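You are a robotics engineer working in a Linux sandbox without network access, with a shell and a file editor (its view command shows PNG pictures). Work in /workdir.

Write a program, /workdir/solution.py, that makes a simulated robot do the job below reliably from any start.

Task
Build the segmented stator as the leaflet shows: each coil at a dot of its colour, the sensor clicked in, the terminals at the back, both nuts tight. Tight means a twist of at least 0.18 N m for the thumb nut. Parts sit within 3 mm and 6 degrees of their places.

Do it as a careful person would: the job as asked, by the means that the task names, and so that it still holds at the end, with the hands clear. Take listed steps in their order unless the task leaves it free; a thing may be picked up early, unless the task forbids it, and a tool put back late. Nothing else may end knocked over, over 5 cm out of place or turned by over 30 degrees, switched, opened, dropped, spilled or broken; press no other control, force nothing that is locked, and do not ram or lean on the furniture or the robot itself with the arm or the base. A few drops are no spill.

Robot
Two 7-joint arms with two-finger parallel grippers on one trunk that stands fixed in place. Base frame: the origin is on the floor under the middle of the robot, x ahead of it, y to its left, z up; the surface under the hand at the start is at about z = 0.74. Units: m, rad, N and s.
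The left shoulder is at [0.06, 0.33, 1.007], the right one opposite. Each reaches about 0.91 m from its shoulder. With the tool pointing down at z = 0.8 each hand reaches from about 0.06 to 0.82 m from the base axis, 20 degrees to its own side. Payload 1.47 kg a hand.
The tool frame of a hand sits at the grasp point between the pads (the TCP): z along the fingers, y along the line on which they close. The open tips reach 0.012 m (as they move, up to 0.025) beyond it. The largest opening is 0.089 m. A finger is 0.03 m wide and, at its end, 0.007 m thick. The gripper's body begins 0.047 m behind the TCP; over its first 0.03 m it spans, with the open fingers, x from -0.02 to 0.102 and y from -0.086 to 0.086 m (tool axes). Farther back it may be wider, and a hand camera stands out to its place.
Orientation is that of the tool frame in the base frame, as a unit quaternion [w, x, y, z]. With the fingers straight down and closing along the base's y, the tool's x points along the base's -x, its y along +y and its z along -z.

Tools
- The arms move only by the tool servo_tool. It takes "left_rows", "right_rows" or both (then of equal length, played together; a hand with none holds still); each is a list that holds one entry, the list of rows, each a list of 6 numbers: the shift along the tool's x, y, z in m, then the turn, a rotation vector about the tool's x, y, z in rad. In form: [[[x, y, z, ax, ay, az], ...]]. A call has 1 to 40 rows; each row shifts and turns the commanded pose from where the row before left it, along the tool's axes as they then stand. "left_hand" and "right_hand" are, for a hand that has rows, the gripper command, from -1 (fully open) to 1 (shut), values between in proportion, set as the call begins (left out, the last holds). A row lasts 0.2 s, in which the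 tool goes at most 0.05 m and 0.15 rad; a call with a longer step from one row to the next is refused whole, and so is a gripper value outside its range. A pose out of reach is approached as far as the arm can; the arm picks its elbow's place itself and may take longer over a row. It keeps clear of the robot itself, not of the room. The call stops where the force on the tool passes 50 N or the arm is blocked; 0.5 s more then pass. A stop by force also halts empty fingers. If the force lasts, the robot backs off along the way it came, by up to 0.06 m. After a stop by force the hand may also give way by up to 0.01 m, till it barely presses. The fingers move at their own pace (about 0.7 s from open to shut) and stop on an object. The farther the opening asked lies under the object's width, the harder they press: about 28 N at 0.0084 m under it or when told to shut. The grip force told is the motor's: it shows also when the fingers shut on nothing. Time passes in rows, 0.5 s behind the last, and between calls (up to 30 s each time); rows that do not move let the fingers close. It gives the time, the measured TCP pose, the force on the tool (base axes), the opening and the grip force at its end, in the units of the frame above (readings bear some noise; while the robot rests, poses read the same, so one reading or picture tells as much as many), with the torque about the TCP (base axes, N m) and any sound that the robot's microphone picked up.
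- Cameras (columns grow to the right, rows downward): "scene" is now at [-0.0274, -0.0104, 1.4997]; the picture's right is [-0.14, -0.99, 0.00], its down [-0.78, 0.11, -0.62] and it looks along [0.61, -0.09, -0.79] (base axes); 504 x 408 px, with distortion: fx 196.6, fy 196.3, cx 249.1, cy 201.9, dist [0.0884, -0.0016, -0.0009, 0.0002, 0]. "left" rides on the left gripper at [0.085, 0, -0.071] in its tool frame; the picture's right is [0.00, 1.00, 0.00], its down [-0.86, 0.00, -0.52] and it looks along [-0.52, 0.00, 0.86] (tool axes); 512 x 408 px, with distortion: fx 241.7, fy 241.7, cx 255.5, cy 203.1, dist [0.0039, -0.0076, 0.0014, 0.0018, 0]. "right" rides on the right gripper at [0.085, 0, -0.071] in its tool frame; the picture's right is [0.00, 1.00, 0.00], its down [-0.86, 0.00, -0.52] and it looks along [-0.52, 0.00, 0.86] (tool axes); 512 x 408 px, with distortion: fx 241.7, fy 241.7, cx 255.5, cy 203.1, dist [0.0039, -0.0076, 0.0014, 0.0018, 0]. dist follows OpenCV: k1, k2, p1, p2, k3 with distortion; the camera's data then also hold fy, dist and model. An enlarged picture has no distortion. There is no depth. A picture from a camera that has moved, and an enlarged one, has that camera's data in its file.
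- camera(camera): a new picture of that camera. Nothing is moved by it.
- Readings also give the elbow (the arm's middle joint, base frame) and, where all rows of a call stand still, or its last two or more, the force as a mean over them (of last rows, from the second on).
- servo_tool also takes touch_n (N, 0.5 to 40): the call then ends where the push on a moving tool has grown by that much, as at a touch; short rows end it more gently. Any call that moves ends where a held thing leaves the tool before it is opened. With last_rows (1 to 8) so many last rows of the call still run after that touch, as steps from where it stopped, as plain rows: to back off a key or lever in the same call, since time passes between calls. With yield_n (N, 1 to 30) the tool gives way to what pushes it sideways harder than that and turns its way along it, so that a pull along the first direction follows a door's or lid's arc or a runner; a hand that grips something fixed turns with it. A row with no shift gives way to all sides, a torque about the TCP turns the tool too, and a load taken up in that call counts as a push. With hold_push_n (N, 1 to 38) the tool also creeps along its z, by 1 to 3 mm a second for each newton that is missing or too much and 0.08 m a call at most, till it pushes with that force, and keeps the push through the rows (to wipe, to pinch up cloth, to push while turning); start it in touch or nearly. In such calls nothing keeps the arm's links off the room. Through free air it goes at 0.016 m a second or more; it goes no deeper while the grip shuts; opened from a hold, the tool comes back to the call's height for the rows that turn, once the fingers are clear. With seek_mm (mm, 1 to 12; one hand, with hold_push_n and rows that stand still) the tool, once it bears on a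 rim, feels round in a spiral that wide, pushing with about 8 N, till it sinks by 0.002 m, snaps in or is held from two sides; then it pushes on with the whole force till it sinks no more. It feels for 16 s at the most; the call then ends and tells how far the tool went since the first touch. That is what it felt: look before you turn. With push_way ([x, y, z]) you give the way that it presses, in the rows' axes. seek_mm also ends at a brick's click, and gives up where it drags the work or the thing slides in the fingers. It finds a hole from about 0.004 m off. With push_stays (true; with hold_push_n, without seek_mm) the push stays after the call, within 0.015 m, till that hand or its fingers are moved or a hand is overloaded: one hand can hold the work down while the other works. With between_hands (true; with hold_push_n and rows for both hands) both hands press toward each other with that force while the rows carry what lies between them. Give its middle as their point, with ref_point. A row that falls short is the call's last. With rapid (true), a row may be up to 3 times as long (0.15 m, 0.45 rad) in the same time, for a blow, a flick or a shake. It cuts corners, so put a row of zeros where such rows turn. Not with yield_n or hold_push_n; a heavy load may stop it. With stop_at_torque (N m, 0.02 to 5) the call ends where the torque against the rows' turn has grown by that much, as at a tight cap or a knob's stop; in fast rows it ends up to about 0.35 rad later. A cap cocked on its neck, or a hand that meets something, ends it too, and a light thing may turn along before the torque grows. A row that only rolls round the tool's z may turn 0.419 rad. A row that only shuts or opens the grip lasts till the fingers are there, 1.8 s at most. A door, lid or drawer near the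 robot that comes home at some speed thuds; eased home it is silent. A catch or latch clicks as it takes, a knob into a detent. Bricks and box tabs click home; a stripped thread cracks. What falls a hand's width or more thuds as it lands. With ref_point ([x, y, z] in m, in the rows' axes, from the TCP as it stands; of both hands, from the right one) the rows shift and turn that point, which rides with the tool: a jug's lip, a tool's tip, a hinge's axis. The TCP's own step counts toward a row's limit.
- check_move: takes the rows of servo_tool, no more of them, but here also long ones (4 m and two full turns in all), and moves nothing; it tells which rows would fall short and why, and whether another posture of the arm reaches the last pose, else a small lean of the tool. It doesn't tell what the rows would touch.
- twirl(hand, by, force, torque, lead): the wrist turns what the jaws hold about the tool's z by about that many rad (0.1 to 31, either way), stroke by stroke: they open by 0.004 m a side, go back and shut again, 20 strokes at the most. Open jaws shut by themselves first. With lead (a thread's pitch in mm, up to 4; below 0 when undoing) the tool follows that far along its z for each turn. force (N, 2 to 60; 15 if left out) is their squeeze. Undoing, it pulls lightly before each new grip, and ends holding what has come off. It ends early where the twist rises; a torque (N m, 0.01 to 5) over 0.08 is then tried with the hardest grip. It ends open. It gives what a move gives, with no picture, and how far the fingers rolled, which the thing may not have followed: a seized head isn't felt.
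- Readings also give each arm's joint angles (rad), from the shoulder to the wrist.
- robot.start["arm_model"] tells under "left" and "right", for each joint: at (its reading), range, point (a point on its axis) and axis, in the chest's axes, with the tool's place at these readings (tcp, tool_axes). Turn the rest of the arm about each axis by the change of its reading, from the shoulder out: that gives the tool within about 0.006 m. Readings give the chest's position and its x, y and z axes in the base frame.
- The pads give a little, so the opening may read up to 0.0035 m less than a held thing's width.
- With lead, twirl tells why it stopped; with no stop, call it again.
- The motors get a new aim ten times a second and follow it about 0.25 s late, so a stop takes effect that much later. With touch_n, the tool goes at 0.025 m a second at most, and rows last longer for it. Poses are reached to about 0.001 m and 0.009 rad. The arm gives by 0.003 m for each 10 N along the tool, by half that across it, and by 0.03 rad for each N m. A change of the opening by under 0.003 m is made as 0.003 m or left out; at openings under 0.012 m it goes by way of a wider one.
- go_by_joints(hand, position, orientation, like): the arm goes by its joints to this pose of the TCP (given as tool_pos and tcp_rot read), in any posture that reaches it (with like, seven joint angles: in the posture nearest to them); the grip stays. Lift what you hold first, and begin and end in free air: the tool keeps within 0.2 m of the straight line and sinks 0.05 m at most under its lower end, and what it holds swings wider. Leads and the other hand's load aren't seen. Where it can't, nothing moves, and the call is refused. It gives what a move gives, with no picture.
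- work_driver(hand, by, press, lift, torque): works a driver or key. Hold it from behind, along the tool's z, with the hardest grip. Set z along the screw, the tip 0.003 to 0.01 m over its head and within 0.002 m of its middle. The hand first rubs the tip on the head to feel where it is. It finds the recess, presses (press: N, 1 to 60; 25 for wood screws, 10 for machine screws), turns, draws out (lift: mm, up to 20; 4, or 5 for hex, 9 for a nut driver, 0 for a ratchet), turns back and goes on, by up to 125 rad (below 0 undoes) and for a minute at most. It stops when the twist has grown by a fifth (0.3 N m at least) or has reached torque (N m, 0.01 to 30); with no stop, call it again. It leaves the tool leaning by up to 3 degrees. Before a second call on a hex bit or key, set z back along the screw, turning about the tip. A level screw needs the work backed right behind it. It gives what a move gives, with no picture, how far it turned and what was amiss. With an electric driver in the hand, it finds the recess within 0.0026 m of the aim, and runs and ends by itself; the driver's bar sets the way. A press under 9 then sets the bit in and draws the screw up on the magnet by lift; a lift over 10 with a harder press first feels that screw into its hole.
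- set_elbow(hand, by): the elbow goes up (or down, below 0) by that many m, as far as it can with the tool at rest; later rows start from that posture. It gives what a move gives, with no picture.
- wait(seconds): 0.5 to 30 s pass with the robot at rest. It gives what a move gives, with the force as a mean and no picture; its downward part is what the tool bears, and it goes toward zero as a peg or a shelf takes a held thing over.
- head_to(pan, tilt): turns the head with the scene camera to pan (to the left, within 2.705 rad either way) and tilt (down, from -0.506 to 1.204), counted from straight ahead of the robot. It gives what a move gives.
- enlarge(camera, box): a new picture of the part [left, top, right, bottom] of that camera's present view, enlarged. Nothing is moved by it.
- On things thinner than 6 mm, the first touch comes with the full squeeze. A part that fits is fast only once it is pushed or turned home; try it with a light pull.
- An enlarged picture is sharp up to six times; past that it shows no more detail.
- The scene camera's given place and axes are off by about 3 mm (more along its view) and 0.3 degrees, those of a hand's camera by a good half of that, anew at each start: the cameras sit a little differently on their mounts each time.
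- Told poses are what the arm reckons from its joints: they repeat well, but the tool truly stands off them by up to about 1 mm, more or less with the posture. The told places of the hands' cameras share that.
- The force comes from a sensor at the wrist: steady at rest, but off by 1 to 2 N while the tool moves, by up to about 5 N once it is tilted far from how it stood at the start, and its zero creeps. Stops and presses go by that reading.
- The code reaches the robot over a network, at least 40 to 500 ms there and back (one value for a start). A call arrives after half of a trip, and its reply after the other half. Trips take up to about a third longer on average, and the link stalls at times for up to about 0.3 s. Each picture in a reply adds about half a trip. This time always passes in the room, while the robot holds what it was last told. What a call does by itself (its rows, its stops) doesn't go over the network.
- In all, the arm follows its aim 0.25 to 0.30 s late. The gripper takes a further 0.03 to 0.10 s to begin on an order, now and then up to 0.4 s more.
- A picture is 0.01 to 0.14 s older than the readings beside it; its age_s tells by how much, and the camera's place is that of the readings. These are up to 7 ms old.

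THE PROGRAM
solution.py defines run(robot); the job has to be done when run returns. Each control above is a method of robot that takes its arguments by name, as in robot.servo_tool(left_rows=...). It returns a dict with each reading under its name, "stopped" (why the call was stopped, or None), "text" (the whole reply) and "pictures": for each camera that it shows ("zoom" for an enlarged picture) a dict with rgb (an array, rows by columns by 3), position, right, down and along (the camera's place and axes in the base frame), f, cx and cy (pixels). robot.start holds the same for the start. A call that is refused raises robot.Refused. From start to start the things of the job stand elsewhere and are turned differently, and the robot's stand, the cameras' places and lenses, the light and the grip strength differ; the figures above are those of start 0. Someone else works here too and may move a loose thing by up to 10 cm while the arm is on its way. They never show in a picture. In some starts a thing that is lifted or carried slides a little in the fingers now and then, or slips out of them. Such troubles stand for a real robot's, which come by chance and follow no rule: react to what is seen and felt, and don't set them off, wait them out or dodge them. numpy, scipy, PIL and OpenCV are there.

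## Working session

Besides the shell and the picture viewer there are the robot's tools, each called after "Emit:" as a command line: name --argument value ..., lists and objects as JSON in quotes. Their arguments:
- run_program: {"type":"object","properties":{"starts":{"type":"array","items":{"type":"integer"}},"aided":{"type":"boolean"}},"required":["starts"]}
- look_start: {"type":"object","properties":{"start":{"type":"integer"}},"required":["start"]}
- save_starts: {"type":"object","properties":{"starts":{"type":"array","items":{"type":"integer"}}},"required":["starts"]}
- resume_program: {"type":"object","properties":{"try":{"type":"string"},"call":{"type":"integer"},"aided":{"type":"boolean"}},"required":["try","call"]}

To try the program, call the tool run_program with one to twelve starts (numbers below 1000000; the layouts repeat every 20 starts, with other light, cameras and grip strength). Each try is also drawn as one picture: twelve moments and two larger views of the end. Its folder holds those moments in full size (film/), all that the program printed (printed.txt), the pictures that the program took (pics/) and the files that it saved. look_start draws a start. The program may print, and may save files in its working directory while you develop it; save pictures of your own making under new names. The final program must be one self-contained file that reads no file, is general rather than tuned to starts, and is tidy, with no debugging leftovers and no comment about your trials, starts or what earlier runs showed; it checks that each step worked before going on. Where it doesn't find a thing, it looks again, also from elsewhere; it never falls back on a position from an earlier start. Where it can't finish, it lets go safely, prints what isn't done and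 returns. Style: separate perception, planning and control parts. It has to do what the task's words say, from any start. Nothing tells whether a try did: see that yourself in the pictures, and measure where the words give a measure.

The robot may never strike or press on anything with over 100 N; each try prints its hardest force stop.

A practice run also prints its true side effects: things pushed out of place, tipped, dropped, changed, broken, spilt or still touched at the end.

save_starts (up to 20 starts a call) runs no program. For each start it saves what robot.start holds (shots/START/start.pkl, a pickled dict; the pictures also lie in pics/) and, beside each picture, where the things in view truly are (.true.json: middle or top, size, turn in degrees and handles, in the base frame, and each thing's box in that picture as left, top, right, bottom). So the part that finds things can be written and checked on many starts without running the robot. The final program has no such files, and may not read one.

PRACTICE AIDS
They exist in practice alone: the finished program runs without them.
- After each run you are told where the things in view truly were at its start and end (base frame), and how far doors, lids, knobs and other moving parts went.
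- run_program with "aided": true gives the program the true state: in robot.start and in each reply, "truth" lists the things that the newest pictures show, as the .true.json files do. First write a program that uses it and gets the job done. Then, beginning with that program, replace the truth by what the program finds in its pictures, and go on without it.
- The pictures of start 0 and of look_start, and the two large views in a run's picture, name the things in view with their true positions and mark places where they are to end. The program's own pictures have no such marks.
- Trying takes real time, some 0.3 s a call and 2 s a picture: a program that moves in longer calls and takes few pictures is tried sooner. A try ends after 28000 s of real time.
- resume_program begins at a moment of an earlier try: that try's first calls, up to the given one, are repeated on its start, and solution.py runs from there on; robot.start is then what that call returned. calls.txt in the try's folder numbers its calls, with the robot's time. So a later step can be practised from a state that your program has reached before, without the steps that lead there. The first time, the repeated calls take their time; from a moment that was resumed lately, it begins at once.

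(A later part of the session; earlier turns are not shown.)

Emit:
run_program --starts '[610,611,612,613,614,615,616,617,618,619]'

```text
start 610: the program ran to its end; ended at 1772 s after 688 calls; force stops 0; side effects: none; picture: runs/039_start610/film.png
truly, at the start (base frame, m): red coil segment middle [0.469, 0.217, 0.77], turned -6.0 degrees; red coil segment middle [0.463, 0.16, 0.77], turned -3.0 degrees; yellow coil segment middle [0.524, 0.212, 0.77], turned -9.0 degrees; yellow coil segment middle [0.518, 0.154, 0.77], turned -6.0 degrees; blue coil segment middle [0.58, 0.206, 0.77], turned -12.0 degrees; blue coil segment middle [0.574, 0.148, 0.77], turned -9.0 degrees; red coil segment middle [0.457, 0.102, 0.77], turned 0.0 degrees; red coil segment middle [0.451, 0.044, 0.77], turned 3.0 degrees; yellow coil segment middle [0.512, 0.096, 0.77], turned -3.0 degrees; yellow coil segment middle [0.506, 0.039, 0.77], turned 0.0 degrees; blue coil segment middle [0.568, 0.09, 0.77], turned -6.0 degrees; blue coil segment middle [0.562, 0.033, 0.77], turned -3.0 degrees; black bus ring middle [0.49, -0.413, 0.756], turned -79.0 degrees; red bus ring middle [0.518, -0.638, 0.767], turned 12.0 degrees; yellow bus ring middle [0.727, -0.336, 0.764], turned 134.0 degrees; blue bus ring middle [0.735, -0.591, 0.764], turned 50.0 degrees
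truly, at the end (base frame, m): red coil segment middle [0.674, -0.188, 0.778], turned -45.0 degrees; red coil segment middle [0.656, -0.198, 0.778], turned -75.0 degrees; yellow coil segment middle [0.684, -0.17, 0.778], turned -15.0 degrees; yellow coil segment middle [0.606, -0.17, 0.778], turned -166.0 degrees; blue coil segment middle [0.635, -0.198, 0.778], turned -104.0 degrees; blue coil segment middle [0.616, -0.188, 0.778], turned -136.0 degrees; red coil segment middle [0.617, -0.132, 0.778], turned 135.0 degrees; red coil segment middle [0.635, -0.121, 0.778], turned 105.0 degrees; yellow coil segment middle [0.606, -0.149, 0.778], turned 164.0 degrees; yellow coil segment middle [0.684, -0.149, 0.778], turned 15.0 degrees; blue coil segment middle [0.656, -0.121, 0.778], turned 75.0 degrees; blue coil segment middle [0.673, -0.131, 0.778], turned 45.0 degrees; black bus ring middle [0.646, -0.159, 0.806], turned -90.0 degrees; red bus ring middle [0.65, -0.159, 0.823], turned -90.0 degrees; yellow bus ring middle [0.654, -0.159, 0.828], turned -90.0 degrees; blue bus ring middle [0.65, -0.159, 0.833], turned -90.0 degrees
Trying again: the fingers met something 2 mm over their place at the yellow ring.
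Trying again: the fingers met something 1 mm over their place at the yellow ring.
Trying again: the fingers met something 1 mm over their place at the yellow ring.
Trying again: the fingers met something 7 mm over their place at the blue ring.
Trying again: the fingers met something 8 mm over their place at the blue ring.
Trying again: the fingers met something 4 mm over their place at the grey ring.
The stator is built.

start 611: the program ran to its end; ended at 1419 s after 535 calls; force stops 0; side effects: none; picture: runs/039_start611/film.png
truly, at the start (base frame, m): red coil segment middle [0.246, 0.224, 0.77], turned 5.0 degrees; red coil segment middle [0.251, 0.166, 0.77], turned 8.0 degrees; yellow coil segment middle [0.302, 0.228, 0.77], turned 2.0 degrees; yellow coil segment middle [0.307, 0.17, 0.77], turned 5.0 degrees; blue coil segment middle [0.358, 0.233, 0.77], turned -1.0 degrees; blue coil segment middle [0.363, 0.175, 0.77], turned 2.0 degrees; red coil segment middle [0.255, 0.108, 0.77], turned 11.0 degrees; red coil segment middle [0.26, 0.05, 0.77], turned 14.0 degrees; yellow coil segment middle [0.311, 0.113, 0.77], turned 8.0 degrees; yellow coil segment middle [0.316, 0.055, 0.77], turned 11.0 degrees; blue coil segment middle [0.367, 0.117, 0.77], turned 5.0 degrees; blue coil segment middle [0.372, 0.059, 0.77], turned 8.0 degrees; black bus ring middle [0.344, -0.375, 0.756], turned -98.0 degrees; red bus ring middle [0.262, -0.595, 0.762], turned 137.0 degrees; yellow bus ring middle [0.527, -0.375, 0.768], turned -88.0 degrees; blue bus ring middle [0.543, -0.654, 0.763], turned 67.0 degrees
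truly, at the end (base frame, m): red coil segment middle [0.474, -0.188, 0.778], turned -45.0 degrees; red coil segment middle [0.456, -0.199, 0.778], turned -73.0 degrees; yellow coil segment middle [0.484, -0.17, 0.778], turned -15.0 degrees; yellow coil segment middle [0.406, -0.171, 0.778], turned -165.0 degrees; blue coil segment middle [0.435, -0.198, 0.778], turned -105.0 degrees; blue coil segment middle [0.417, -0.188, 0.778], turned -135.0 degrees; red coil segment middle [0.417, -0.131, 0.778], turned 134.0 degrees; red coil segment middle [0.435, -0.121, 0.778], turned 103.0 degrees; yellow coil segment middle [0.407, -0.149, 0.778], turned 165.0 degrees; yellow coil segment middle [0.484, -0.149, 0.778], turned 15.0 degrees; blue coil segment middle [0.456, -0.121, 0.778], turned 75.0 degrees; blue coil segment middle [0.473, -0.132, 0.778], turned 45.0 degrees; black bus ring middle [0.446, -0.159, 0.806], turned -90.0 degrees; red bus ring middle [0.45, -0.16, 0.823], turned -90.0 degrees; yellow bus ring middle [0.454, -0.16, 0.828], turned -90.0 degrees; blue bus ring middle [0.45, -0.161, 0.833], turned -90.0 degrees
The stator is built.

start 612: the program ran to its end; ended at 1292 s after 535 calls; force stops 0; side effects: none; picture: runs/039_start612/film.png
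truly, at the start (base frame, m): red coil segment middle [0.354, 0.167, 0.77], turned 0.0 degrees; red coil segment middle [0.354, 0.109, 0.77], turned 3.0 degrees; yellow coil segment middle [0.41, 0.166, 0.77], turned -3.0 degrees; yellow coil segment middle [0.41, 0.108, 0.77], turned 0.0 degrees; blue coil segment middle [0.466, 0.166, 0.77], turned -6.0 degrees; blue coil segment middle [0.466, 0.108, 0.77], turned -3.0 degrees; red coil segment middle [0.353, 0.051, 0.77], turned 6.0 degrees; red coil segment middle [0.353, -0.007, 0.77], turned 9.0 degrees; yellow coil segment middle [0.409, 0.05, 0.77], turned 3.0 degrees; yellow coil segment middle [0.409, -0.008, 0.77], turned 6.0 degrees; blue coil segment middle [0.465, 0.05, 0.77], turned 0.0 degrees; blue coil segment middle [0.465, -0.008, 0.77], turned 3.0 degrees; black bus ring middle [0.414, -0.42, 0.756], turned -102.0 degrees; red bus ring middle [0.335, -0.653, 0.764], turned -73.0 degrees; yellow bus ring middle [0.633, -0.417, 0.764], turned 175.0 degrees; blue bus ring middle [0.572, -0.629, 0.768], turned -148.0 degrees
truly, at the end (base frame, m): red coil segment middle [0.574, -0.238, 0.778], turned -45.0 degrees; red coil segment middle [0.556, -0.248, 0.778], turned -75.0 degrees; yellow coil segment middle [0.584, -0.22, 0.778], turned -14.0 degrees; yellow coil segment middle [0.506, -0.22, 0.778], turned -165.0 degrees; blue coil segment middle [0.535, -0.249, 0.778], turned -104.0 degrees; blue coil segment middle [0.517, -0.238, 0.778], turned -135.0 degrees; red coil segment middle [0.517, -0.181, 0.778], turned 135.0 degrees; red coil segment middle [0.535, -0.172, 0.778], turned 105.0 degrees; yellow coil segment middle [0.507, -0.199, 0.778], turned 165.0 degrees; yellow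 coil segment middle [0.584, -0.199, 0.778], turned 15.0 degrees; blue coil segment middle [0.555, -0.171, 0.778], turned 74.0 degrees; blue coil segment middle [0.573, -0.181, 0.778], turned 47.0 degrees; black bus ring middle [0.546, -0.209, 0.806], turned -90.0 degrees; red bus ring middle [0.55, -0.209, 0.823], turned -90.0 degrees; yellow bus ring middle [0.554, -0.21, 0.828], turned -90.0 degrees; blue bus ring middle [0.55, -0.209, 0.833], turned -90.0 degrees
The stator is built.

start 613: the program ran to its end; ended at 1169 s after 522 calls; force stops 0; side effects: none; picture: runs/039_start613/film.png
truly, at the start (base frame, m): red coil segment middle [0.317, 0.231, 0.77], turned -10.0 degrees; red coil segment middle [0.307, 0.174, 0.77], turned -7.0 degrees; yellow coil segment middle [0.372, 0.222, 0.77], turned -13.0 degrees; yellow coil segment middle [0.362, 0.165, 0.77], turned -10.0 degrees; blue coil segment middle [0.427, 0.213, 0.77], turned -16.0 degrees; blue coil segment middle [0.418, 0.156, 0.77], turned -13.0 degrees; red coil segment middle [0.298, 0.117, 0.77], turned -4.0 degrees; red coil segment middle [0.288, 0.06, 0.77], turned -1.0 degrees; yellow coil segment middle [0.353, 0.108, 0.77], turned -7.0 degrees; yellow coil segment middle [0.343, 0.05, 0.77], turned -4.0 degrees; blue coil segment middle [0.408, 0.098, 0.77], turned -10.0 degrees; blue coil segment middle [0.399, 0.041, 0.77], turned -7.0 degrees; black bus ring middle [0.329, -0.321, 0.756], turned -88.0 degrees; red bus ring middle [0.297, -0.52, 0.766], turned 151.0 degrees; yellow bus ring middle [0.576, -0.329, 0.765], turned 9.0 degrees; blue bus ring middle [0.565, -0.575, 0.763], turned 124.0 degrees
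truly, at the end (base frame, m): red coil segment middle [0.523, -0.138, 0.778], turned -44.0 degrees; red coil segment middle [0.506, -0.149, 0.778], turned -75.0 degrees; yellow coil segment middle [0.533, -0.12, 0.778], turned -15.0 degrees; yellow coil segment middle [0.457, -0.12, 0.778], turned -165.0 degrees; blue coil segment middle [0.485, -0.149, 0.778], turned -105.0 degrees; blue coil segment middle [0.467, -0.138, 0.778], turned -135.0 degrees; red coil segment middle [0.467, -0.082, 0.778], turned 135.0 degrees; red coil segment middle [0.484, -0.071, 0.778], turned 106.0 degrees; yellow coil segment middle [0.457, -0.1, 0.778], turned 165.0 degrees; yellow coil segment middle [0.534, -0.099, 0.778], turned 15.0 degrees; blue coil segment middle [0.505, -0.072, 0.778], turned 74.0 degrees; blue coil segment middle [0.524, -0.082, 0.778], turned 45.0 degrees; black bus ring middle [0.496, -0.11, 0.806], turned -90.0 degrees; red bus ring middle [0.501, -0.11, 0.823], turned -90.0 degrees; yellow bus ring middle [0.504, -0.11, 0.828], turned -90.0 degrees; blue bus ring middle [0.501, -0.11, 0.833], turned -90.0 degrees
The stator is built.

start 614: the program ran to its end; ended at 1421 s after 626 calls; force stops 0; side effects: none; picture: runs/039_start614/film.png
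truly, at the start (base frame, m): red coil segment middle [0.296, 0.152, 0.77], turned 5.0 degrees; red coil segment middle [0.301, 0.094, 0.77], turned 8.0 degrees; yellow coil segment middle [0.352, 0.156, 0.77], turned 2.0 degrees; yellow coil segment middle [0.357, 0.098, 0.77], turned 5.0 degrees; blue coil segment middle [0.408, 0.161, 0.77], turned -1.0 degrees; blue coil segment middle [0.413, 0.103, 0.77], turned 2.0 degrees; red coil segment middle [0.306, 0.036, 0.77], turned 11.0 degrees; red coil segment middle [0.311, -0.022, 0.77], turned 14.0 degrees; yellow coil segment middle [0.362, 0.041, 0.77], turned 8.0 degrees; yellow coil segment middle [0.366, -0.017, 0.77], turned 11.0 degrees; blue coil segment middle [0.417, 0.045, 0.77], turned 5.0 degrees; blue coil segment middle [0.422, -0.013, 0.77], turned 8.0 degrees; black bus ring middle [0.368, -0.444, 0.756], turned -92.0 degrees; red bus ring middle [0.332, -0.681, 0.765], turned -79.0 degrees; yellow bus ring middle [0.573, -0.382, 0.763], turned 37.0 degrees; blue bus ring middle [0.518, -0.669, 0.768], turned -109.0 degrees
truly, at the end (base frame, m): red coil segment middle [0.523, -0.238, 0.778], turned -45.0 degrees; red coil segment middle [0.506, -0.248, 0.778], turned -75.0 degrees; yellow coil segment middle [0.534, -0.22, 0.778], turned -14.0 degrees; yellow coil segment middle [0.456, -0.22, 0.778], turned -165.0 degrees; blue coil segment middle [0.484, -0.248, 0.778], turned -105.0 degrees; blue coil segment middle [0.467, -0.238, 0.778], turned -135.0 degrees; red coil segment middle [0.484, -0.171, 0.778], turned 106.0 degrees; yellow coil segment middle [0.457, -0.199, 0.778], turned 164.0 degrees; yellow coil segment middle [0.534, -0.199, 0.778], turned 15.0 degrees; blue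 coil segment middle [0.505, -0.171, 0.778], turned 76.0 degrees; blue coil segment middle [0.523, -0.182, 0.778], turned 45.0 degrees; black bus ring middle [0.495, -0.209, 0.806], turned -90.0 degrees; red bus ring middle [0.5, -0.209, 0.823], turned -90.0 degrees; yellow bus ring middle [0.504, -0.21, 0.828], turned -90.0 degrees; blue bus ring middle [0.499, -0.21, 0.833], turned -90.0 degrees; clamp ring middle [0.495, -0.21, 0.827], turned 90.0 degrees
Trying again: the blue coil has left the fingers.
The stator is built.

start 615: the program ran to its end; ended at 1277 s after 549 calls; force stops 0; side effects: none; picture: runs/039_start615/film.png
truly, at the start (base frame, m): red coil segment middle [0.317, 0.224, 0.77], turned -6.0 degrees; red coil segment middle [0.311, 0.167, 0.77], turned -3.0 degrees; yellow coil segment middle [0.372, 0.219, 0.77], turned -9.0 degrees; yellow coil segment middle [0.366, 0.161, 0.77], turned -6.0 degrees; blue coil segment middle [0.428, 0.213, 0.77], turned -12.0 degrees; blue coil segment middle [0.422, 0.156, 0.77], turned -9.0 degrees; red coil segment middle [0.305, 0.109, 0.77], turned 0.0 degrees; red coil segment middle [0.299, 0.051, 0.77], turned 3.0 degrees; yellow coil segment middle [0.361, 0.103, 0.77], turned -3.0 degrees; yellow coil segment middle [0.355, 0.046, 0.77], turned 0.0 degrees; blue coil segment middle [0.416, 0.098, 0.77], turned -6.0 degrees; blue coil segment middle [0.411, 0.04, 0.77], turned -3.0 degrees; black bus ring middle [0.338, -0.32, 0.756], turned -93.0 degrees; red bus ring middle [0.297, -0.545, 0.764], turned -72.0 degrees; yellow bus ring middle [0.608, -0.288, 0.762], turned -88.0 degrees; blue bus ring middle [0.495, -0.554, 0.767], turned 78.0 degrees
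truly, at the end (base frame, m): red coil segment middle [0.523, -0.138, 0.778], turned -45.0 degrees; red coil segment middle [0.506, -0.148, 0.778], turned -75.0 degrees; yellow coil segment middle [0.533, -0.12, 0.778], turned -15.0 degrees; yellow coil segment middle [0.457, -0.121, 0.778], turned -165.0 degrees; blue coil segment middle [0.485, -0.149, 0.778], turned -105.0 degrees; blue coil segment middle [0.467, -0.138, 0.778], turned -135.0 degrees; red coil segment middle [0.467, -0.081, 0.778], turned 135.0 degrees; red coil segment middle [0.485, -0.071, 0.778], turned 106.0 degrees; yellow coil segment middle [0.456, -0.099, 0.778], turned 165.0 degrees; yellow coil segment middle [0.534, -0.1, 0.778], turned 15.0 degrees; blue coil segment middle [0.505, -0.071, 0.778], turned 74.0 degrees; blue coil segment middle [0.523, -0.082, 0.778], turned 45.0 degrees; black bus ring middle [0.496, -0.11, 0.806], turned -90.0 degrees; red bus ring middle [0.501, -0.11, 0.823], turned -90.0 degrees; yellow bus ring middle [0.505, -0.111, 0.828], turned -90.0 degrees; blue bus ring middle [0.5, -0.11, 0.833], turned -90.0 degrees
Trying again: the sensor does not click in.
The stator is built.

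start 616: the program ran to its end; ended at 1710 s after 724 calls; force stops 0; side effects: none; picture: runs/039_start616/film.png
truly, at the start (base frame, m): red coil segment middle [0.414, 0.333, 0.77], turned -9.0 degrees; red coil segment middle [0.405, 0.276, 0.77], turned -6.0 degrees; yellow coil segment middle [0.469, 0.325, 0.77], turned -12.0 degrees; yellow coil segment middle [0.461, 0.268, 0.77], turned -9.0 degrees; blue coil segment middle [0.525, 0.316, 0.77], turned -15.0 degrees; blue coil segment middle [0.516, 0.259, 0.77], turned -12.0 degrees; red coil segment middle [0.396, 0.219, 0.77], turned -3.0 degrees; red coil segment middle [0.388, 0.162, 0.77], turned 0.0 degrees; yellow coil segment middle [0.452, 0.21, 0.77], turned -6.0 degrees; yellow coil segment middle [0.443, 0.153, 0.77], turned -3.0 degrees; blue coil segment middle [0.507, 0.202, 0.77], turned -9.0 degrees; blue coil segment middle [0.498, 0.145, 0.77], turned -6.0 degrees; black bus ring middle [0.506, -0.307, 0.756], turned -80.0 degrees; red bus ring middle [0.536, -0.564, 0.763], turned 152.0 degrees; yellow bus ring middle [0.687, -0.306, 0.768], turned 106.0 degrees; blue bus ring middle [0.723, -0.528, 0.763], turned 2.0 degrees
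truly, at the end (base frame, m): red coil segment middle [0.623, -0.088, 0.778], turned -45.0 degrees; red coil segment middle [0.606, -0.099, 0.778], turned -75.0 degrees; yellow coil segment middle [0.634, -0.07, 0.778], turned -15.0 degrees; yellow coil segment middle [0.556, -0.07, 0.778], turned -165.0 degrees; blue coil segment middle [0.585, -0.099, 0.778], turned -105.0 degrees; blue coil segment middle [0.567, -0.088, 0.778], turned -136.0 degrees; red coil segment middle [0.567, -0.031, 0.778], turned 135.0 degrees; red coil segment middle [0.585, -0.022, 0.778], turned 105.0 degrees; yellow coil segment middle [0.556, -0.049, 0.778], turned 164.0 degrees; yellow coil segment middle [0.634, -0.05, 0.778], turned 14.0 degrees; blue coil segment middle [0.606, -0.022, 0.778], turned 75.0 degrees; blue coil segment middle [0.624, -0.031, 0.778], turned 45.0 degrees; black bus ring middle [0.596, -0.06, 0.806], turned -90.0 degrees; red bus ring middle [0.6, -0.059, 0.823], turned -90.0 degrees; yellow bus ring middle [0.605, -0.059, 0.828], turned -90.0 degrees; blue bus ring middle [0.601, -0.059, 0.833], turned -90.0 degrees
Trying again: the red coil has left the fingers.
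Trying again: the fingers closed to 0 mm at the sensor.
Trying again: the sensor is no longer where it was seen.
Trying again: the thumb nut has left the fingers.
Trying again: the fingers met something 10 mm over their place at the thumb nut.
Trying again: the thumb nut is no longer where it was seen.
The stator is built.

start 617: the program ran to its end; ended at 1327 s after 530 calls; force stops 0; side effects: none; picture: runs/039_start617/film.png
truly, at the start (base frame, m): red coil segment middle [0.421, 0.313, 0.77], turned -5.0 degrees; red coil segment middle [0.417, 0.255, 0.77], turned -2.0 degrees; yellow coil segment middle [0.477, 0.309, 0.77], turned -8.0 degrees; yellow coil segment middle [0.473, 0.251, 0.77], turned -5.0 degrees; blue coil segment middle [0.533, 0.304, 0.77], turned -11.0 degrees; blue coil segment middle [0.528, 0.246, 0.77], turned -8.0 degrees; red coil segment middle [0.412, 0.197, 0.77], turned 1.0 degrees; red coil segment middle [0.407, 0.14, 0.77], turned 4.0 degrees; yellow coil segment middle [0.468, 0.193, 0.77], turned -2.0 degrees; yellow coil segment middle [0.463, 0.135, 0.77], turned 1.0 degrees; blue coil segment middle [0.524, 0.188, 0.77], turned -5.0 degrees; blue coil segment middle [0.519, 0.131, 0.77], turned -2.0 degrees; black bus ring middle [0.435, -0.302, 0.756], turned -88.0 degrees; red bus ring middle [0.422, -0.506, 0.768], turned -164.0 degrees; yellow bus ring middle [0.624, -0.246, 0.766], turned -16.0 degrees; blue bus ring middle [0.673, -0.547, 0.763], turned 29.0 degrees
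truly, at the end (base frame, m): red coil segment middle [0.623, -0.088, 0.778], turned -45.0 degrees; red coil segment middle [0.606, -0.099, 0.778], turned -75.0 degrees; yellow coil segment middle [0.634, -0.071, 0.778], turned -15.0 degrees; yellow coil segment middle [0.557, -0.07, 0.778], turned -166.0 degrees; blue coil segment middle [0.585, -0.098, 0.778], turned -105.0 degrees; blue coil segment middle [0.567, -0.088, 0.778], turned -135.0 degrees; red coil segment middle [0.567, -0.032, 0.778], turned 135.0 degrees; red coil segment middle [0.584, -0.022, 0.778], turned 105.0 degrees; yellow coil segment middle [0.557, -0.05, 0.778], turned 165.0 degrees; yellow coil segment middle [0.634, -0.05, 0.778], turned 15.0 degrees; blue coil segment middle [0.606, -0.021, 0.778], turned 75.0 degrees; blue coil segment middle [0.624, -0.032, 0.778], turned 46.0 degrees; black bus ring middle [0.595, -0.06, 0.806], turned 90.0 degrees; red bus ring middle [0.6, -0.059, 0.823], turned -90.0 degrees; yellow bus ring middle [0.604, -0.061, 0.828], turned -90.0 degrees; blue bus ring middle [0.6, -0.06, 0.833], turned -90.0 degrees
The stator is built.

start 618: the program ran to its end; ended at 1613 s after 846 calls; force stops 0; side effects: none; picture: runs/039_start618/film.png
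truly, at the start (base frame, m): red coil segment middle [0.321, 0.195, 0.77], turned 2.0 degrees; red coil segment middle [0.323, 0.137, 0.77], turned 5.0 degrees; yellow coil segment middle [0.377, 0.197, 0.77], turned -1.0 degrees; yellow coil segment middle [0.379, 0.139, 0.77], turned 2.0 degrees; blue coil segment middle [0.433, 0.198, 0.77], turned -4.0 degrees; blue coil segment middle [0.435, 0.141, 0.77], turned -1.0 degrees; red coil segment middle [0.324, 0.079, 0.77], turned 8.0 degrees; red coil segment middle [0.326, 0.021, 0.77], turned 11.0 degrees; yellow coil segment middle [0.38, 0.081, 0.77], turned 5.0 degrees; yellow coil segment middle [0.382, 0.023, 0.77], turned 8.0 degrees; blue coil segment middle [0.436, 0.083, 0.77], turned 2.0 degrees; blue coil segment middle [0.438, 0.025, 0.77], turned 5.0 degrees; black bus ring middle [0.338, -0.369, 0.756], turned -91.0 degrees; red bus ring middle [0.375, -0.621, 0.763], turned -149.0 degrees; yellow bus ring middle [0.516, -0.312, 0.768], turned -98.0 degrees; blue bus ring middle [0.598, -0.555, 0.764], turned 15.0 degrees
truly, at the end (base frame, m): red coil segment middle [0.523, -0.188, 0.778], turned -46.0 degrees; red coil segment middle [0.506, -0.198, 0.778], turned -75.0 degrees; yellow coil segment middle [0.534, -0.17, 0.778], turned -15.0 degrees; yellow coil segment middle [0.457, -0.17, 0.778], turned -165.0 degrees; blue coil segment middle [0.485, -0.199, 0.778], turned -105.0 degrees; blue coil segment middle [0.467, -0.188, 0.778], turned -134.0 degrees; red coil segment middle [0.467, -0.131, 0.778], turned 135.0 degrees; red coil segment middle [0.484, -0.121, 0.778], turned 105.0 degrees; yellow coil segment middle [0.456, -0.15, 0.778], turned 165.0 degrees; yellow coil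 segment middle [0.534, -0.15, 0.778], turned 15.0 degrees; blue coil segment middle [0.505, -0.122, 0.778], turned 75.0 degrees; blue coil segment middle [0.524, -0.132, 0.778], turned 45.0 degrees; black bus ring middle [0.496, -0.159, 0.806], turned -90.0 degrees; red bus ring middle [0.5, -0.16, 0.823], turned -90.0 degrees; yellow bus ring middle [0.504, -0.16, 0.828], turned -90.0 degrees; blue bus ring middle [0.346, -0.369, 0.757], turned 91.0 degrees
Trying again: the fingers closed to 0 mm at the sensor.
Trying again: the sensor is no longer where it was seen.
Trying again: the yellow ring has left the fingers.
Trying again: the blue ring has left the fingers.
Trying again: the blue ring has left the fingers.
Trying again: the blue ring has left the fingers.
Trying again: the blue ring does not lie right on the studs.
Trying again: the blue ring can't be put in place as it is held.
Trying again: the blue ring stops 25 mm short of its place.
Trying again: the blue ring can't be put in place as it is held.
Trying again: the blue ring can't be put in place as it is held.
Trying again: the blue ring can't be put in place as it is held.
Stopped: the blue ring could not be fitted (the blue ring has left the fingers, the blue ring does not lie right on the studs, the blue ring can't be put in place as it is held, the blue ring stops 25 mm short of its place).
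Not done: blue ring, grey ring, left thumb nut, right thumb nut, tightening the right nut, tightening the left nut, checking the right nut.

start 619: the program ran to its end; ended at 1347 s after 613 calls; force stops 0; side effects: none; picture: runs/039_start619/film.png
truly, at the start (base frame, m): red coil segment middle [0.425, 0.287, 0.77], turned -1.0 degrees; red coil segment middle [0.424, 0.229, 0.77], turned 2.0 degrees; yellow coil segment middle [0.481, 0.286, 0.77], turned -4.0 degrees; yellow coil segment middle [0.48, 0.228, 0.77], turned -1.0 degrees; blue coil segment middle [0.537, 0.285, 0.77], turned -7.0 degrees; blue coil segment middle [0.536, 0.227, 0.77], turned -4.0 degrees; red coil segment middle [0.423, 0.171, 0.77], turned 5.0 degrees; red coil segment middle [0.421, 0.113, 0.77], turned 8.0 degrees; yellow coil segment middle [0.479, 0.17, 0.77], turned 2.0 degrees; yellow coil segment middle [0.477, 0.112, 0.77], turned 5.0 degrees; blue coil segment middle [0.535, 0.169, 0.77], turned -1.0 degrees; blue coil segment middle [0.533, 0.111, 0.77], turned 2.0 degrees; black bus ring middle [0.488, -0.244, 0.756], turned -94.0 degrees; red bus ring middle [0.432, -0.463, 0.763], turned -21.0 degrees; yellow bus ring middle [0.689, -0.239, 0.768], turned 74.0 degrees; blue bus ring middle [0.666, -0.499, 0.765], turned -91.0 degrees
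truly, at the end (base frame, m): red coil segment middle [0.624, -0.088, 0.778], turned -45.0 degrees; red coil segment middle [0.606, -0.098, 0.778], turned -75.0 degrees; yellow coil segment middle [0.634, -0.07, 0.778], turned -15.0 degrees; yellow coil segment middle [0.557, -0.07, 0.778], turned -166.0 degrees; blue coil segment middle [0.585, -0.099, 0.778], turned -104.0 degrees; blue coil segment middle [0.567, -0.088, 0.778], turned -135.0 degrees; red coil segment middle [0.567, -0.032, 0.778], turned 134.0 degrees; red coil segment middle [0.585, -0.021, 0.778], turned 105.0 degrees; yellow coil segment middle [0.556, -0.049, 0.778], turned 166.0 degrees; yellow coil segment middle [0.634, -0.05, 0.778], turned 15.0 degrees; blue coil segment middle [0.605, -0.021, 0.778], turned 75.0 degrees; blue coil segment middle [0.623, -0.032, 0.778], turned 45.0 degrees; black bus ring middle [0.596, -0.06, 0.806], turned -90.0 degrees; red bus ring middle [0.6, -0.061, 0.823], turned -90.0 degrees; yellow bus ring middle [0.605, -0.059, 0.828], turned -90.0 degrees; blue bus ring middle [0.601, -0.059, 0.833], turned -90.0 degrees
Trying again: the fingers closed to 0 mm at the thumb nut.
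Trying again: the thumb nut is no longer where it was seen.
The stator is built.
```

```bash
cd /workdir; awk '/STATE blue_ring/{f=1} f' runs/039_start618/log.txt | grep -v "\] check\|\] late\|\] then" | cut -c1-175
```

```text
[958 c486 v91] STATE blue_ring
[967 c492 v93] seen blue ring <[598.9, -559.6, 754.0] y105.0 t7.7> 0.91 [-0.2, -0.51, -0.4]
[979 c497 v93] grip blue ring right 0.00 0.8149 left -0.66 width 20.00 [0.2, -0.1, 0.2] [-0.44, 0.82, 0.0, 1.39, -0.07, 1.05, -0.66]
[980 c498 v93] TROUBLE the blue ring has left the fingers
[1001 c512 v97] found blue ring <[598.8, -561.0, 754.2] y104.8 t8.0> 0.93
[1014 c516 v99] seen blue ring <[598.9, -561.0, 753.9] y105.0 t7.7> 0.91 [0.07, -0.02, -0.85]
[1026 c521 v99] grip blue ring right 0.00 0.8122 left -1.08 width 20.00 [0.2, -0.4, 0.0] [-0.44, 0.82, 0.0, 1.39, -0.07, 1.06, -0.66]
[1033 c523 v99] TROUBLE the blue ring has left the fingers
[1054 c536 v103] found blue ring <[642.4, -225.8, 765.5] y120.8 t20.1> 0.8879
[1073 c542 v105] seen blue ring <[642.3, -225.4, 765.8] y120.7 t20.2> 0.7976 [-0.16, 0.39, -0.01]
[1073 c542 v105] post None
[1085 c546 v105] grip blue ring right 0.8000 3.88 left -0.43 width 20.30 [1.8, -1.9, -0.1] [-0.12, 0.61, 0.16, 1.84, 0.42, 0.59, -0.61]
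[1092 c548 v105] TROUBLE the blue ring has left the fingers
[1114 c561 v109] found blue ring <[569.3, -142.3, 801.3] y8.5 t16.0> 0.19
[1114 c561 v109] found blue ring <[575.8, -141.6, 800.6] y-165.6 t40.9> 0.8381
[1152 c567 v111] seen blue ring <[575.5, -141.9, 800.6] y-165.7 t40.7> 0.92 [-0.29, -0.3, -0.05]
[1152 c567 v111] post None
[1168 c571 v111] grip blue ring right 8.00 8.00 left 1.41 width 17.30 [0.5, -0.4, 0.0] [0.6, 0.57, -0.05, 1.75, -0.48, 0.91, 0.99]
[1176 c576 v112] held 0.94 [-6.15, 1.09, -4.13] [-5.37, 0.25, 6.35] 17.30 [0.62, 0.14, -0.23, 2.55, -0.89, 1.09, 2.65]
[1179 c578 v112] put [0.0, 0.0] height 0.00 left 16.09 [0.1, 0.4, 1.9] [1.23, 0.09]
[1182 c580 v112] put [0.0, 0.0] height 0.00 left 15.99 [-0.2, -0.5, 1.0] [1.03, -0.31]
[1194 c588 v114] seen blue ring <[338.3, -374.2, 769.5] y120.5 t11.8> 0.91 [-0.45, -4.76, 10.85]
[1207 c593 v114] grip blue ring right 0.00 0.12 left 0.05 width 20.30 [0.4, -0.5, 0.1] [-0.29, -0.3, -0.01, 3.02, -0.08, 0.21, -0.5]
[1216 c597 v115] held 0.8855 [-0.24, -0.29, 0.09] [0.17, 0.26, 0.3] 20.30 [-0.33, -0.02, 0.76, 2.31, 0.03, 0.85, 2.25]
[1216 c597 v115] dots 2 [0.0, 0.06, 0.0] -0.01 0.01
[1221 c599 v115] put [0.0, 0.0] height 1.00 left -0.41 [0.4, -0.3, -0.9] [-0.57, 0.87]
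[1224 c602 v116] seated blue ring 0.8906 <[0.2, 0.4, -0.4] y-0.3 t0.3>
[1224 c602 v116] TROUBLE the blue ring does not lie right on the studs
[1235 c608 v118] seen blue ring <[495.6, -159.7, 823.7] y179.6 t0.1> 0.95 [-0.3, -0.09, 0.12]
[1244 c612 v118] grip blue ring right 0.00 1.22 left -0.17 width 20.30 [-0.2, -0.2, 0.2] [0.28, 0.16, 0.19, 2.23, -0.04, 0.75, -0.02]
[1253 c616 v119] held 0.8945 [-0.22, 0.03, 0.08] [0.01, -0.02, -0.68] 20.30 [0.3, 0.12, -0.03, 2.15, 0.0, 0.87, 2.9]
[1253 c616 v119] dots 3 [0.14, -0.14, 0.02] 0.03 0.04
[1256 c618 v119] put [0.0, 0.0] height 1.00 left 26.71 [0.2, -0.1, 0.1] [0.23, -0.69]
[1259 c620 v119] put [0.0, 0.0] height 1.00 left 26.81 [0.3, -0.2, 0.2] [0.23, -0.59]
[1262 c622 v119] put [0.8, 0.0] height 1.00 left 27.41 [0.2, -0.6, 0.1] [-0.27, -0.19]
[1265 c624 v119] put [-0.8, 0.0] height 1.00 left 26.21 [0.1, -0.5, 0.7] [0.63, -0.29]
[1266 c626 v120] held 0.8878 [0.83, -0.23, -3.33] [-4.56, -10.57, 0.03] 20.90 [0.31, 0.11, -0.03, 2.14, -0.0, 0.89, 2.91]
[1266 c626 v120] dots 3 [-0.13, -0.22, -0.01] 0.02 0.02
[1266 c626 v120] TROUBLE the blue ring can't be put in place as it is held
[1275 c632 v121] held 0.93 [-0.06, 0.05, 0.09] [0.06, -0.18, -0.02] 20.90 [0.05, -0.16, -0.21, 2.71, -0.33, 0.69, 2.74]
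[1278 c634 v121] put [0.0, 0.0] height 0.00 left 12.37 [0.6, 0.1, -0.4] [0.42, 0.24]
[1281 c636 v121] put [0.0, 0.0] height 0.00 left 12.47 [0.6, -0.2, 0.9] [0.42, 0.64]
[1294 c644 v123] seen blue ring <[341.2, -365.3, 769.5] y-3.8 t13.1> 0.92 [2.53, 4.12, 10.77]
[1302 c648 v123] grip blue ring right 0.00 0.12 left 0.43 width 20.30 [0.7, 0.0, 0.5] [-0.04, -0.27, -0.26, 3.0, 0.04, 0.19, -0.8]
[1308 c652 v124] held 0.8537 [-0.87, -0.2, -0.23] [0.16, -0.15, -0.73] 20.30 [0.17, 0.12, 0.11, 2.14, -0.01, 0.89, -0.23]
[1312 c654 v124] put [0.0, 0.0] height 0.50 left 26.98 [0.2, -0.7, -0.2] [0.06, -0.22]
[1314 c656 v124] put [0.0, 0.0] height 0.50 left 27.68 [0.6, -0.9, 0.3] [-0.04, 0.48]
[1317 c658 v124] put [0.8, 0.0] height 0.50 left 27.78 [0.2, -0.6, 0.0] [-0.04, -0.12]
[1320 c660 v124] put [-0.8, 0.0] height 0.50 left 27.58 [0.3, -0.4, 0.5] [0.26, 0.58]
[1321 c662 v125] held 0.8483 [-0.64, 0.27, -3.69] [4.66, 9.59, 0.0] 20.90 [0.17, 0.12, 0.11, 2.13, -0.02, 0.89, -0.22]
[1325 c664 v125] put [0.0, 0.0] height 3.00 left 25.38 [0.1, -0.5, 1.4] [0.36, 0.82]
[1328 c666 v125] put [0.0, 0.8] height 3.00 left 25.48 [0.3, -0.6, 0.7] [0.26, 0.22]
[1331 c668 v125] put [0.0, -0.8] height 3.00 left 24.08 [0.0, -0.8, 0.2] [0.16, 0.12]
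[1333 c670 v125] put [0.0, 0.0] height 3.00 left 24.28 [0.4, -1.5, 0.3] [0.06, -0.48]
[1334 c672 v126] held 0.8710 [4.2, -1.07, 3.22] [-2.83, 8.52, 5.6] 19.60 [0.23, 0.23, 0.12, 1.97, -0.16, 1.1, -0.09]
[1339 c674 v126] put [0.8, 0.8] height 1.50 left 26.95 [0.5, -1.3, 0.5] [0.15, -0.35]
[1342 c676 v126] put [-0.8, -0.8] height 1.50 left 26.15 [0.6, -0.8, 0.1] [0.35, 0.45]
[1345 c678 v126] put [0.8, -0.8] height 1.50 left 24.95 [0.6, -1.0, 0.3] [0.35, -0.35]
[1348 c680 v126] put [-0.8, 0.8] height 1.50 left 25.25 [1.4, -2.8, 0.7] [0.85, -1.45]
[1348 c680 v126] TROUBLE the blue ring stops 25 mm short of its place
[1356 c686 v127] held 0.8712 [4.58, -0.5, 2.6] [-2.36, 7.68, 5.82] 18.40 [-0.09, -0.05, -0.14, 2.58, -0.14, 0.92, -0.2]
[1361 c688 v127] put [0.0, 0.0] height 0.00 left 8.00 [0.5, -0.1, 0.2] [0.05, -0.45]
[1365 c690 v127] put [0.0, 0.0] height 0.00 left 7.90 [0.4, -0.6, 0.8] [-0.15, -0.85]
[1374 c697 v129] seen blue ring <[342.3, -369.5, 764.8] y-34.2 t7.5> 0.8826 [3.6, -0.07, 6.13]
[1382 c701 v129] grip blue ring right 0.00 0.12 left -0.60 width 20.30 [0.7, -0.3, 0.3] [-0.11, -0.26, -0.25, 3.0, -0.06, 0.28, -0.22]
[1390 c707 v130] held 0.8428 [-1.12, -0.09, -0.21] [0.4, -0.21, -1.25] 20.30 [0.23, 0.12, 0.05, 2.14, -0.01, 0.88, -0.24]
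[1390 c707 v130] dots 2 [0.28, -0.18, -0.01] 0.07 0.13
[1394 c709 v130] put [0.0, 0.0] height 1.00 left 20.09 [-0.3, -1.1, -0.9] [-0.55, -0.97]
[1398 c711 v130] put [0.0, 0.0] height 1.00 left 19.89 [-0.5, -0.9, -0.6] [-0.35, -0.67]
[1401 c713 v130] put [0.8, 0.0] height 1.00 left 20.49 [-3.6, -1.8, 1.2] [-0.85, -0.97]
[1404 c715 v130] put [-0.8, 0.0] height 1.00 left 19.49 [-0.6, -1.3, -0.3] [0.15, -0.87]
[1405 c717 v131] held 0.8496 [-1.43, 0.57, -5.48] [7.34, 14.42, -0.02] 20.90 [0.23, 0.11, 0.05, 2.15, -0.01, 0.88, -0.21]
[1405 c717 v131] dots 2 [0.38, -0.03, -0.01] -0.01 0.04
[1405 c717 v131] TROUBLE the blue ring can't be put in place as it is held
[1412 c721 v132] held 0.8421 [-0.2, -0.1, 0.21] [0.08, -0.15, -0.13] 20.90 [0.01, -0.12, -0.12, 2.68, -0.39, 0.76, -0.3]
[1416 c723 v132] put [0.0, 0.0] height 0.00 left 13.16 [0.2, -0.4, -1.0] [0.4, -0.6]
[1418 c725 v132] put [0.0, 0.0] height 0.00 left 12.86 [0.0, -0.5, 1.0] [0.8, -0.5]
[1426 c731 v134] seen blue ring <[341.9, -365.7, 769.3] y-4.2 t13.1> 0.92 [3.18, 3.74, 10.58]
[1438 c736 v134] grip blue ring right 0.00 0.12 left 0.38 width 20.30 [0.0, -0.2, 0.2] [-0.19, -0.26, -0.04, 3.0, 0.29, 0.19, 2.18]
[1444 c740 v135] held 0.8650 [-0.3, 0.17, -0.36] [-0.19, 0.01, 0.18] 20.30 [-0.11, 0.13, 0.4, 2.14, -0.06, 0.88, 2.94]
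[1444 c740 v135] dots 3 [0.12, -0.22, 0.0] 0.05 0.05
[1448 c742 v135] put [0.0, 0.0] height 1.00 left 26.38 [0.2, -0.1, 0.0] [0.31, -0.33]
[1450 c744 v135] put [0.0, 0.0] height 1.00 left 26.88 [0.2, -0.8, 0.4] [-0.09, 0.47]
[1453 c746 v135] put [0.8, 0.0] height 1.00 left 26.98 [0.0, -0.5, 0.1] [-0.49, 0.27]
[1456 c748 v135] put [-0.8, 0.0] height 1.00 left 26.58 [-0.1, -0.6, 0.3] [0.41, 0.47]
[1457 c750 v136] held 0.8929 [0.77, -0.35, -4.27] [-5.24, -9.47, 0.18] 20.90 [-0.1, 0.12, 0.39, 2.14, -0.06, 0.89, 2.94]
[1457 c750 v136] dots 3 [0.04, -0.02, 0.04] 0.05 0.06
[1457 c750 v136] TROUBLE the blue ring can't be put in place as it is held
[1466 c756 v137] held 0.95 [-0.05, 0.09, 0.15] [0.05, -0.2, -0.05] 20.90 [-0.33, -0.17, 0.18, 2.74, -0.25, 0.65, 2.66]
[1470 c758 v137] put [0.0, 0.0] height 0.00 left 8.12 [-0.4, -0.2, 1.0] [-0.21, 0.13]
[1474 c760 v137] put [0.0, 0.0] height 0.00 left 8.12 [-0.1, -0.1, 0.3] [0.39, -0.27]
[1486 c768 v139] seen blue ring <[337.9, -368.0, 769.6] y1.0 t13.4> 0.92 [-0.79, 1.38, 10.91]
[1495 c772 v139] grip blue ring right 0.00 0.12 left -0.28 width 20.30 [0.3, -0.4, 0.2] [-0.06, -0.28, -0.25, 3.01, -0.0, 0.18, -0.84]
[1501 c776 v140] held 0.8698 [0.17, -0.41, 1.24] [-0.23, -0.13, 3.7] 20.00 [0.17, 0.12, 0.11, 2.14, -0.02, 0.88, -0.23]
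[1501 c776 v140] dots 2 [0.22, 0.22, -0.01] 0.02 0.03
[1504 c778 v140] put [0.0, 0.0] height 0.50 left 26.47 [0.2, -0.6, 0.9] [0.3, -0.45]
[1507 c780 v140] put [0.0, 0.0] height 0.50 left 26.47 [0.3, -0.4, 0.7] [0.3, -0.55]
[1510 c782 v140] put [0.8, 0.0] height 0.50 left 26.67 [-0.2, -0.9, 0.3] [-0.3, -0.35]
[1513 c784 v140] put [-0.8, 0.0] height 0.50 left 26.27 [0.1, -1.0, 0.3] [0.7, -0.36]
[1514 c786 v141] held 0.8481 [-0.28, 0.09, -2.45] [2.47, 9.51, 0.45] 20.30 [0.17, 0.13, 0.12, 2.12, -0.02, 0.89, -0.29]
[1517 c788 v141] put [0.0, 0.0] height 2.50 left 24.62 [0.6, -0.8, 0.7] [0.66, -0.6]
[1520 c790 v141] put [0.0, 0.8] height 2.50 left 24.92 [0.2, -1.8, 0.3] [0.06, -0.3]
[1523 c792 v141] put [0.0, -0.8] height 2.50 left 24.62 [0.1, -0.7, 0.8] [0.76, -0.2]
[1526 c794 v141] put [0.0, 0.0] height 2.50 left 24.52 [0.2, -0.6, 0.7] [0.26, -0.0]
[1527 c796 v142] held 0.8633 [-1.73, 0.89, -6.2] [7.03, 8.52, -0.64] 20.30 [0.21, 0.24, 0.12, 1.95, -0.13, 1.11, -0.2]
[1527 c796 v142] TROUBLE the blue ring can't be put in place as it is held
[1536 c802 v143] held 0.8429 [-0.04, -0.08, 0.09] [-0.02, 0.01, -0.06] 20.30 [0.0, -0.08, -0.06, 2.65, -0.46, 0.79, -0.28]
[1541 c804 v143] put [0.0, 0.0] height 0.00 left 3.80 [0.7, -0.1, 0.3] [0.84, 0.75]
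[1545 c806 v143] put [0.0, 0.0] height 0.00 left 3.80 [0.4, 0.0, 0.8] [0.04, 0.45]
[1553 c812 v145] seen blue ring <[338.9, -367.7, 769.7] y0.1 t13.4> 0.93 [0.22, 1.74, 11.04]
[1562 c816 v145] grip blue ring right 0.00 0.12 left 0.52 width 20.30 [0.2, 0.0, 0.0] [0.07, -0.29, -0.44, 3.0, -0.14, 0.19, -0.75]
[1570 c822 v146] held 0.8529 [0.81, -0.2, -0.0] [-0.1053, -0.1248, 0.8437] 20.30 [0.36, 0.12, -0.08, 2.14, 0.03, 0.88, -0.26]
[1570 c822 v146] dots 2 [0.28, -0.0, -0.01] -0.01 0.03
[1574 c824 v146] put [0.0, 0.0] height 1.00 left 18.32 [-0.9, -1.6, -1.0] [-0.1, -0.98]
[1578 c826 v146] put [0.0, 0.0] height 1.00 left 18.12 [-0.7, -1.3, -0.2] [-0.4, -1.08]
[1582 c828 v146] put [0.8, 0.0] height 1.00 left 18.12 [-1.6, -2.9, -0.4] [-1.1, -0.88]
[1586 c830 v146] put [-0.8, 0.0] height 1.00 left 18.12 [0.6, -1.8, -0.5] [0.0, -0.68]
[1587 c832 v147] held 0.8433 [-1.85, 0.65, -7.4] [8.9, 14.56, -0.34] 20.90 [0.35, 0.12, -0.08, 2.14, 0.03, 0.89, -0.27]
[1587 c832 v147] TROUBLE the blue ring can't be put in place as it is held
[1596 c838 v148] held 0.8284 [-0.1, -0.06, 0.11] [-0.02, -0.09, -0.06] 20.90 [0.12, -0.12, -0.23, 2.68, -0.43, 0.74, -0.3]
[1601 c840 v148] put [0.0, 0.0] height 0.00 left 3.86 [0.7, 0.2, 0.6] [0.14, -0.54]
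[1605 c842 v148] put [0.0, 0.0] height 0.00 left 4.36 [0.2, -0.2, 0.5] [-0.36, -0.64]
```

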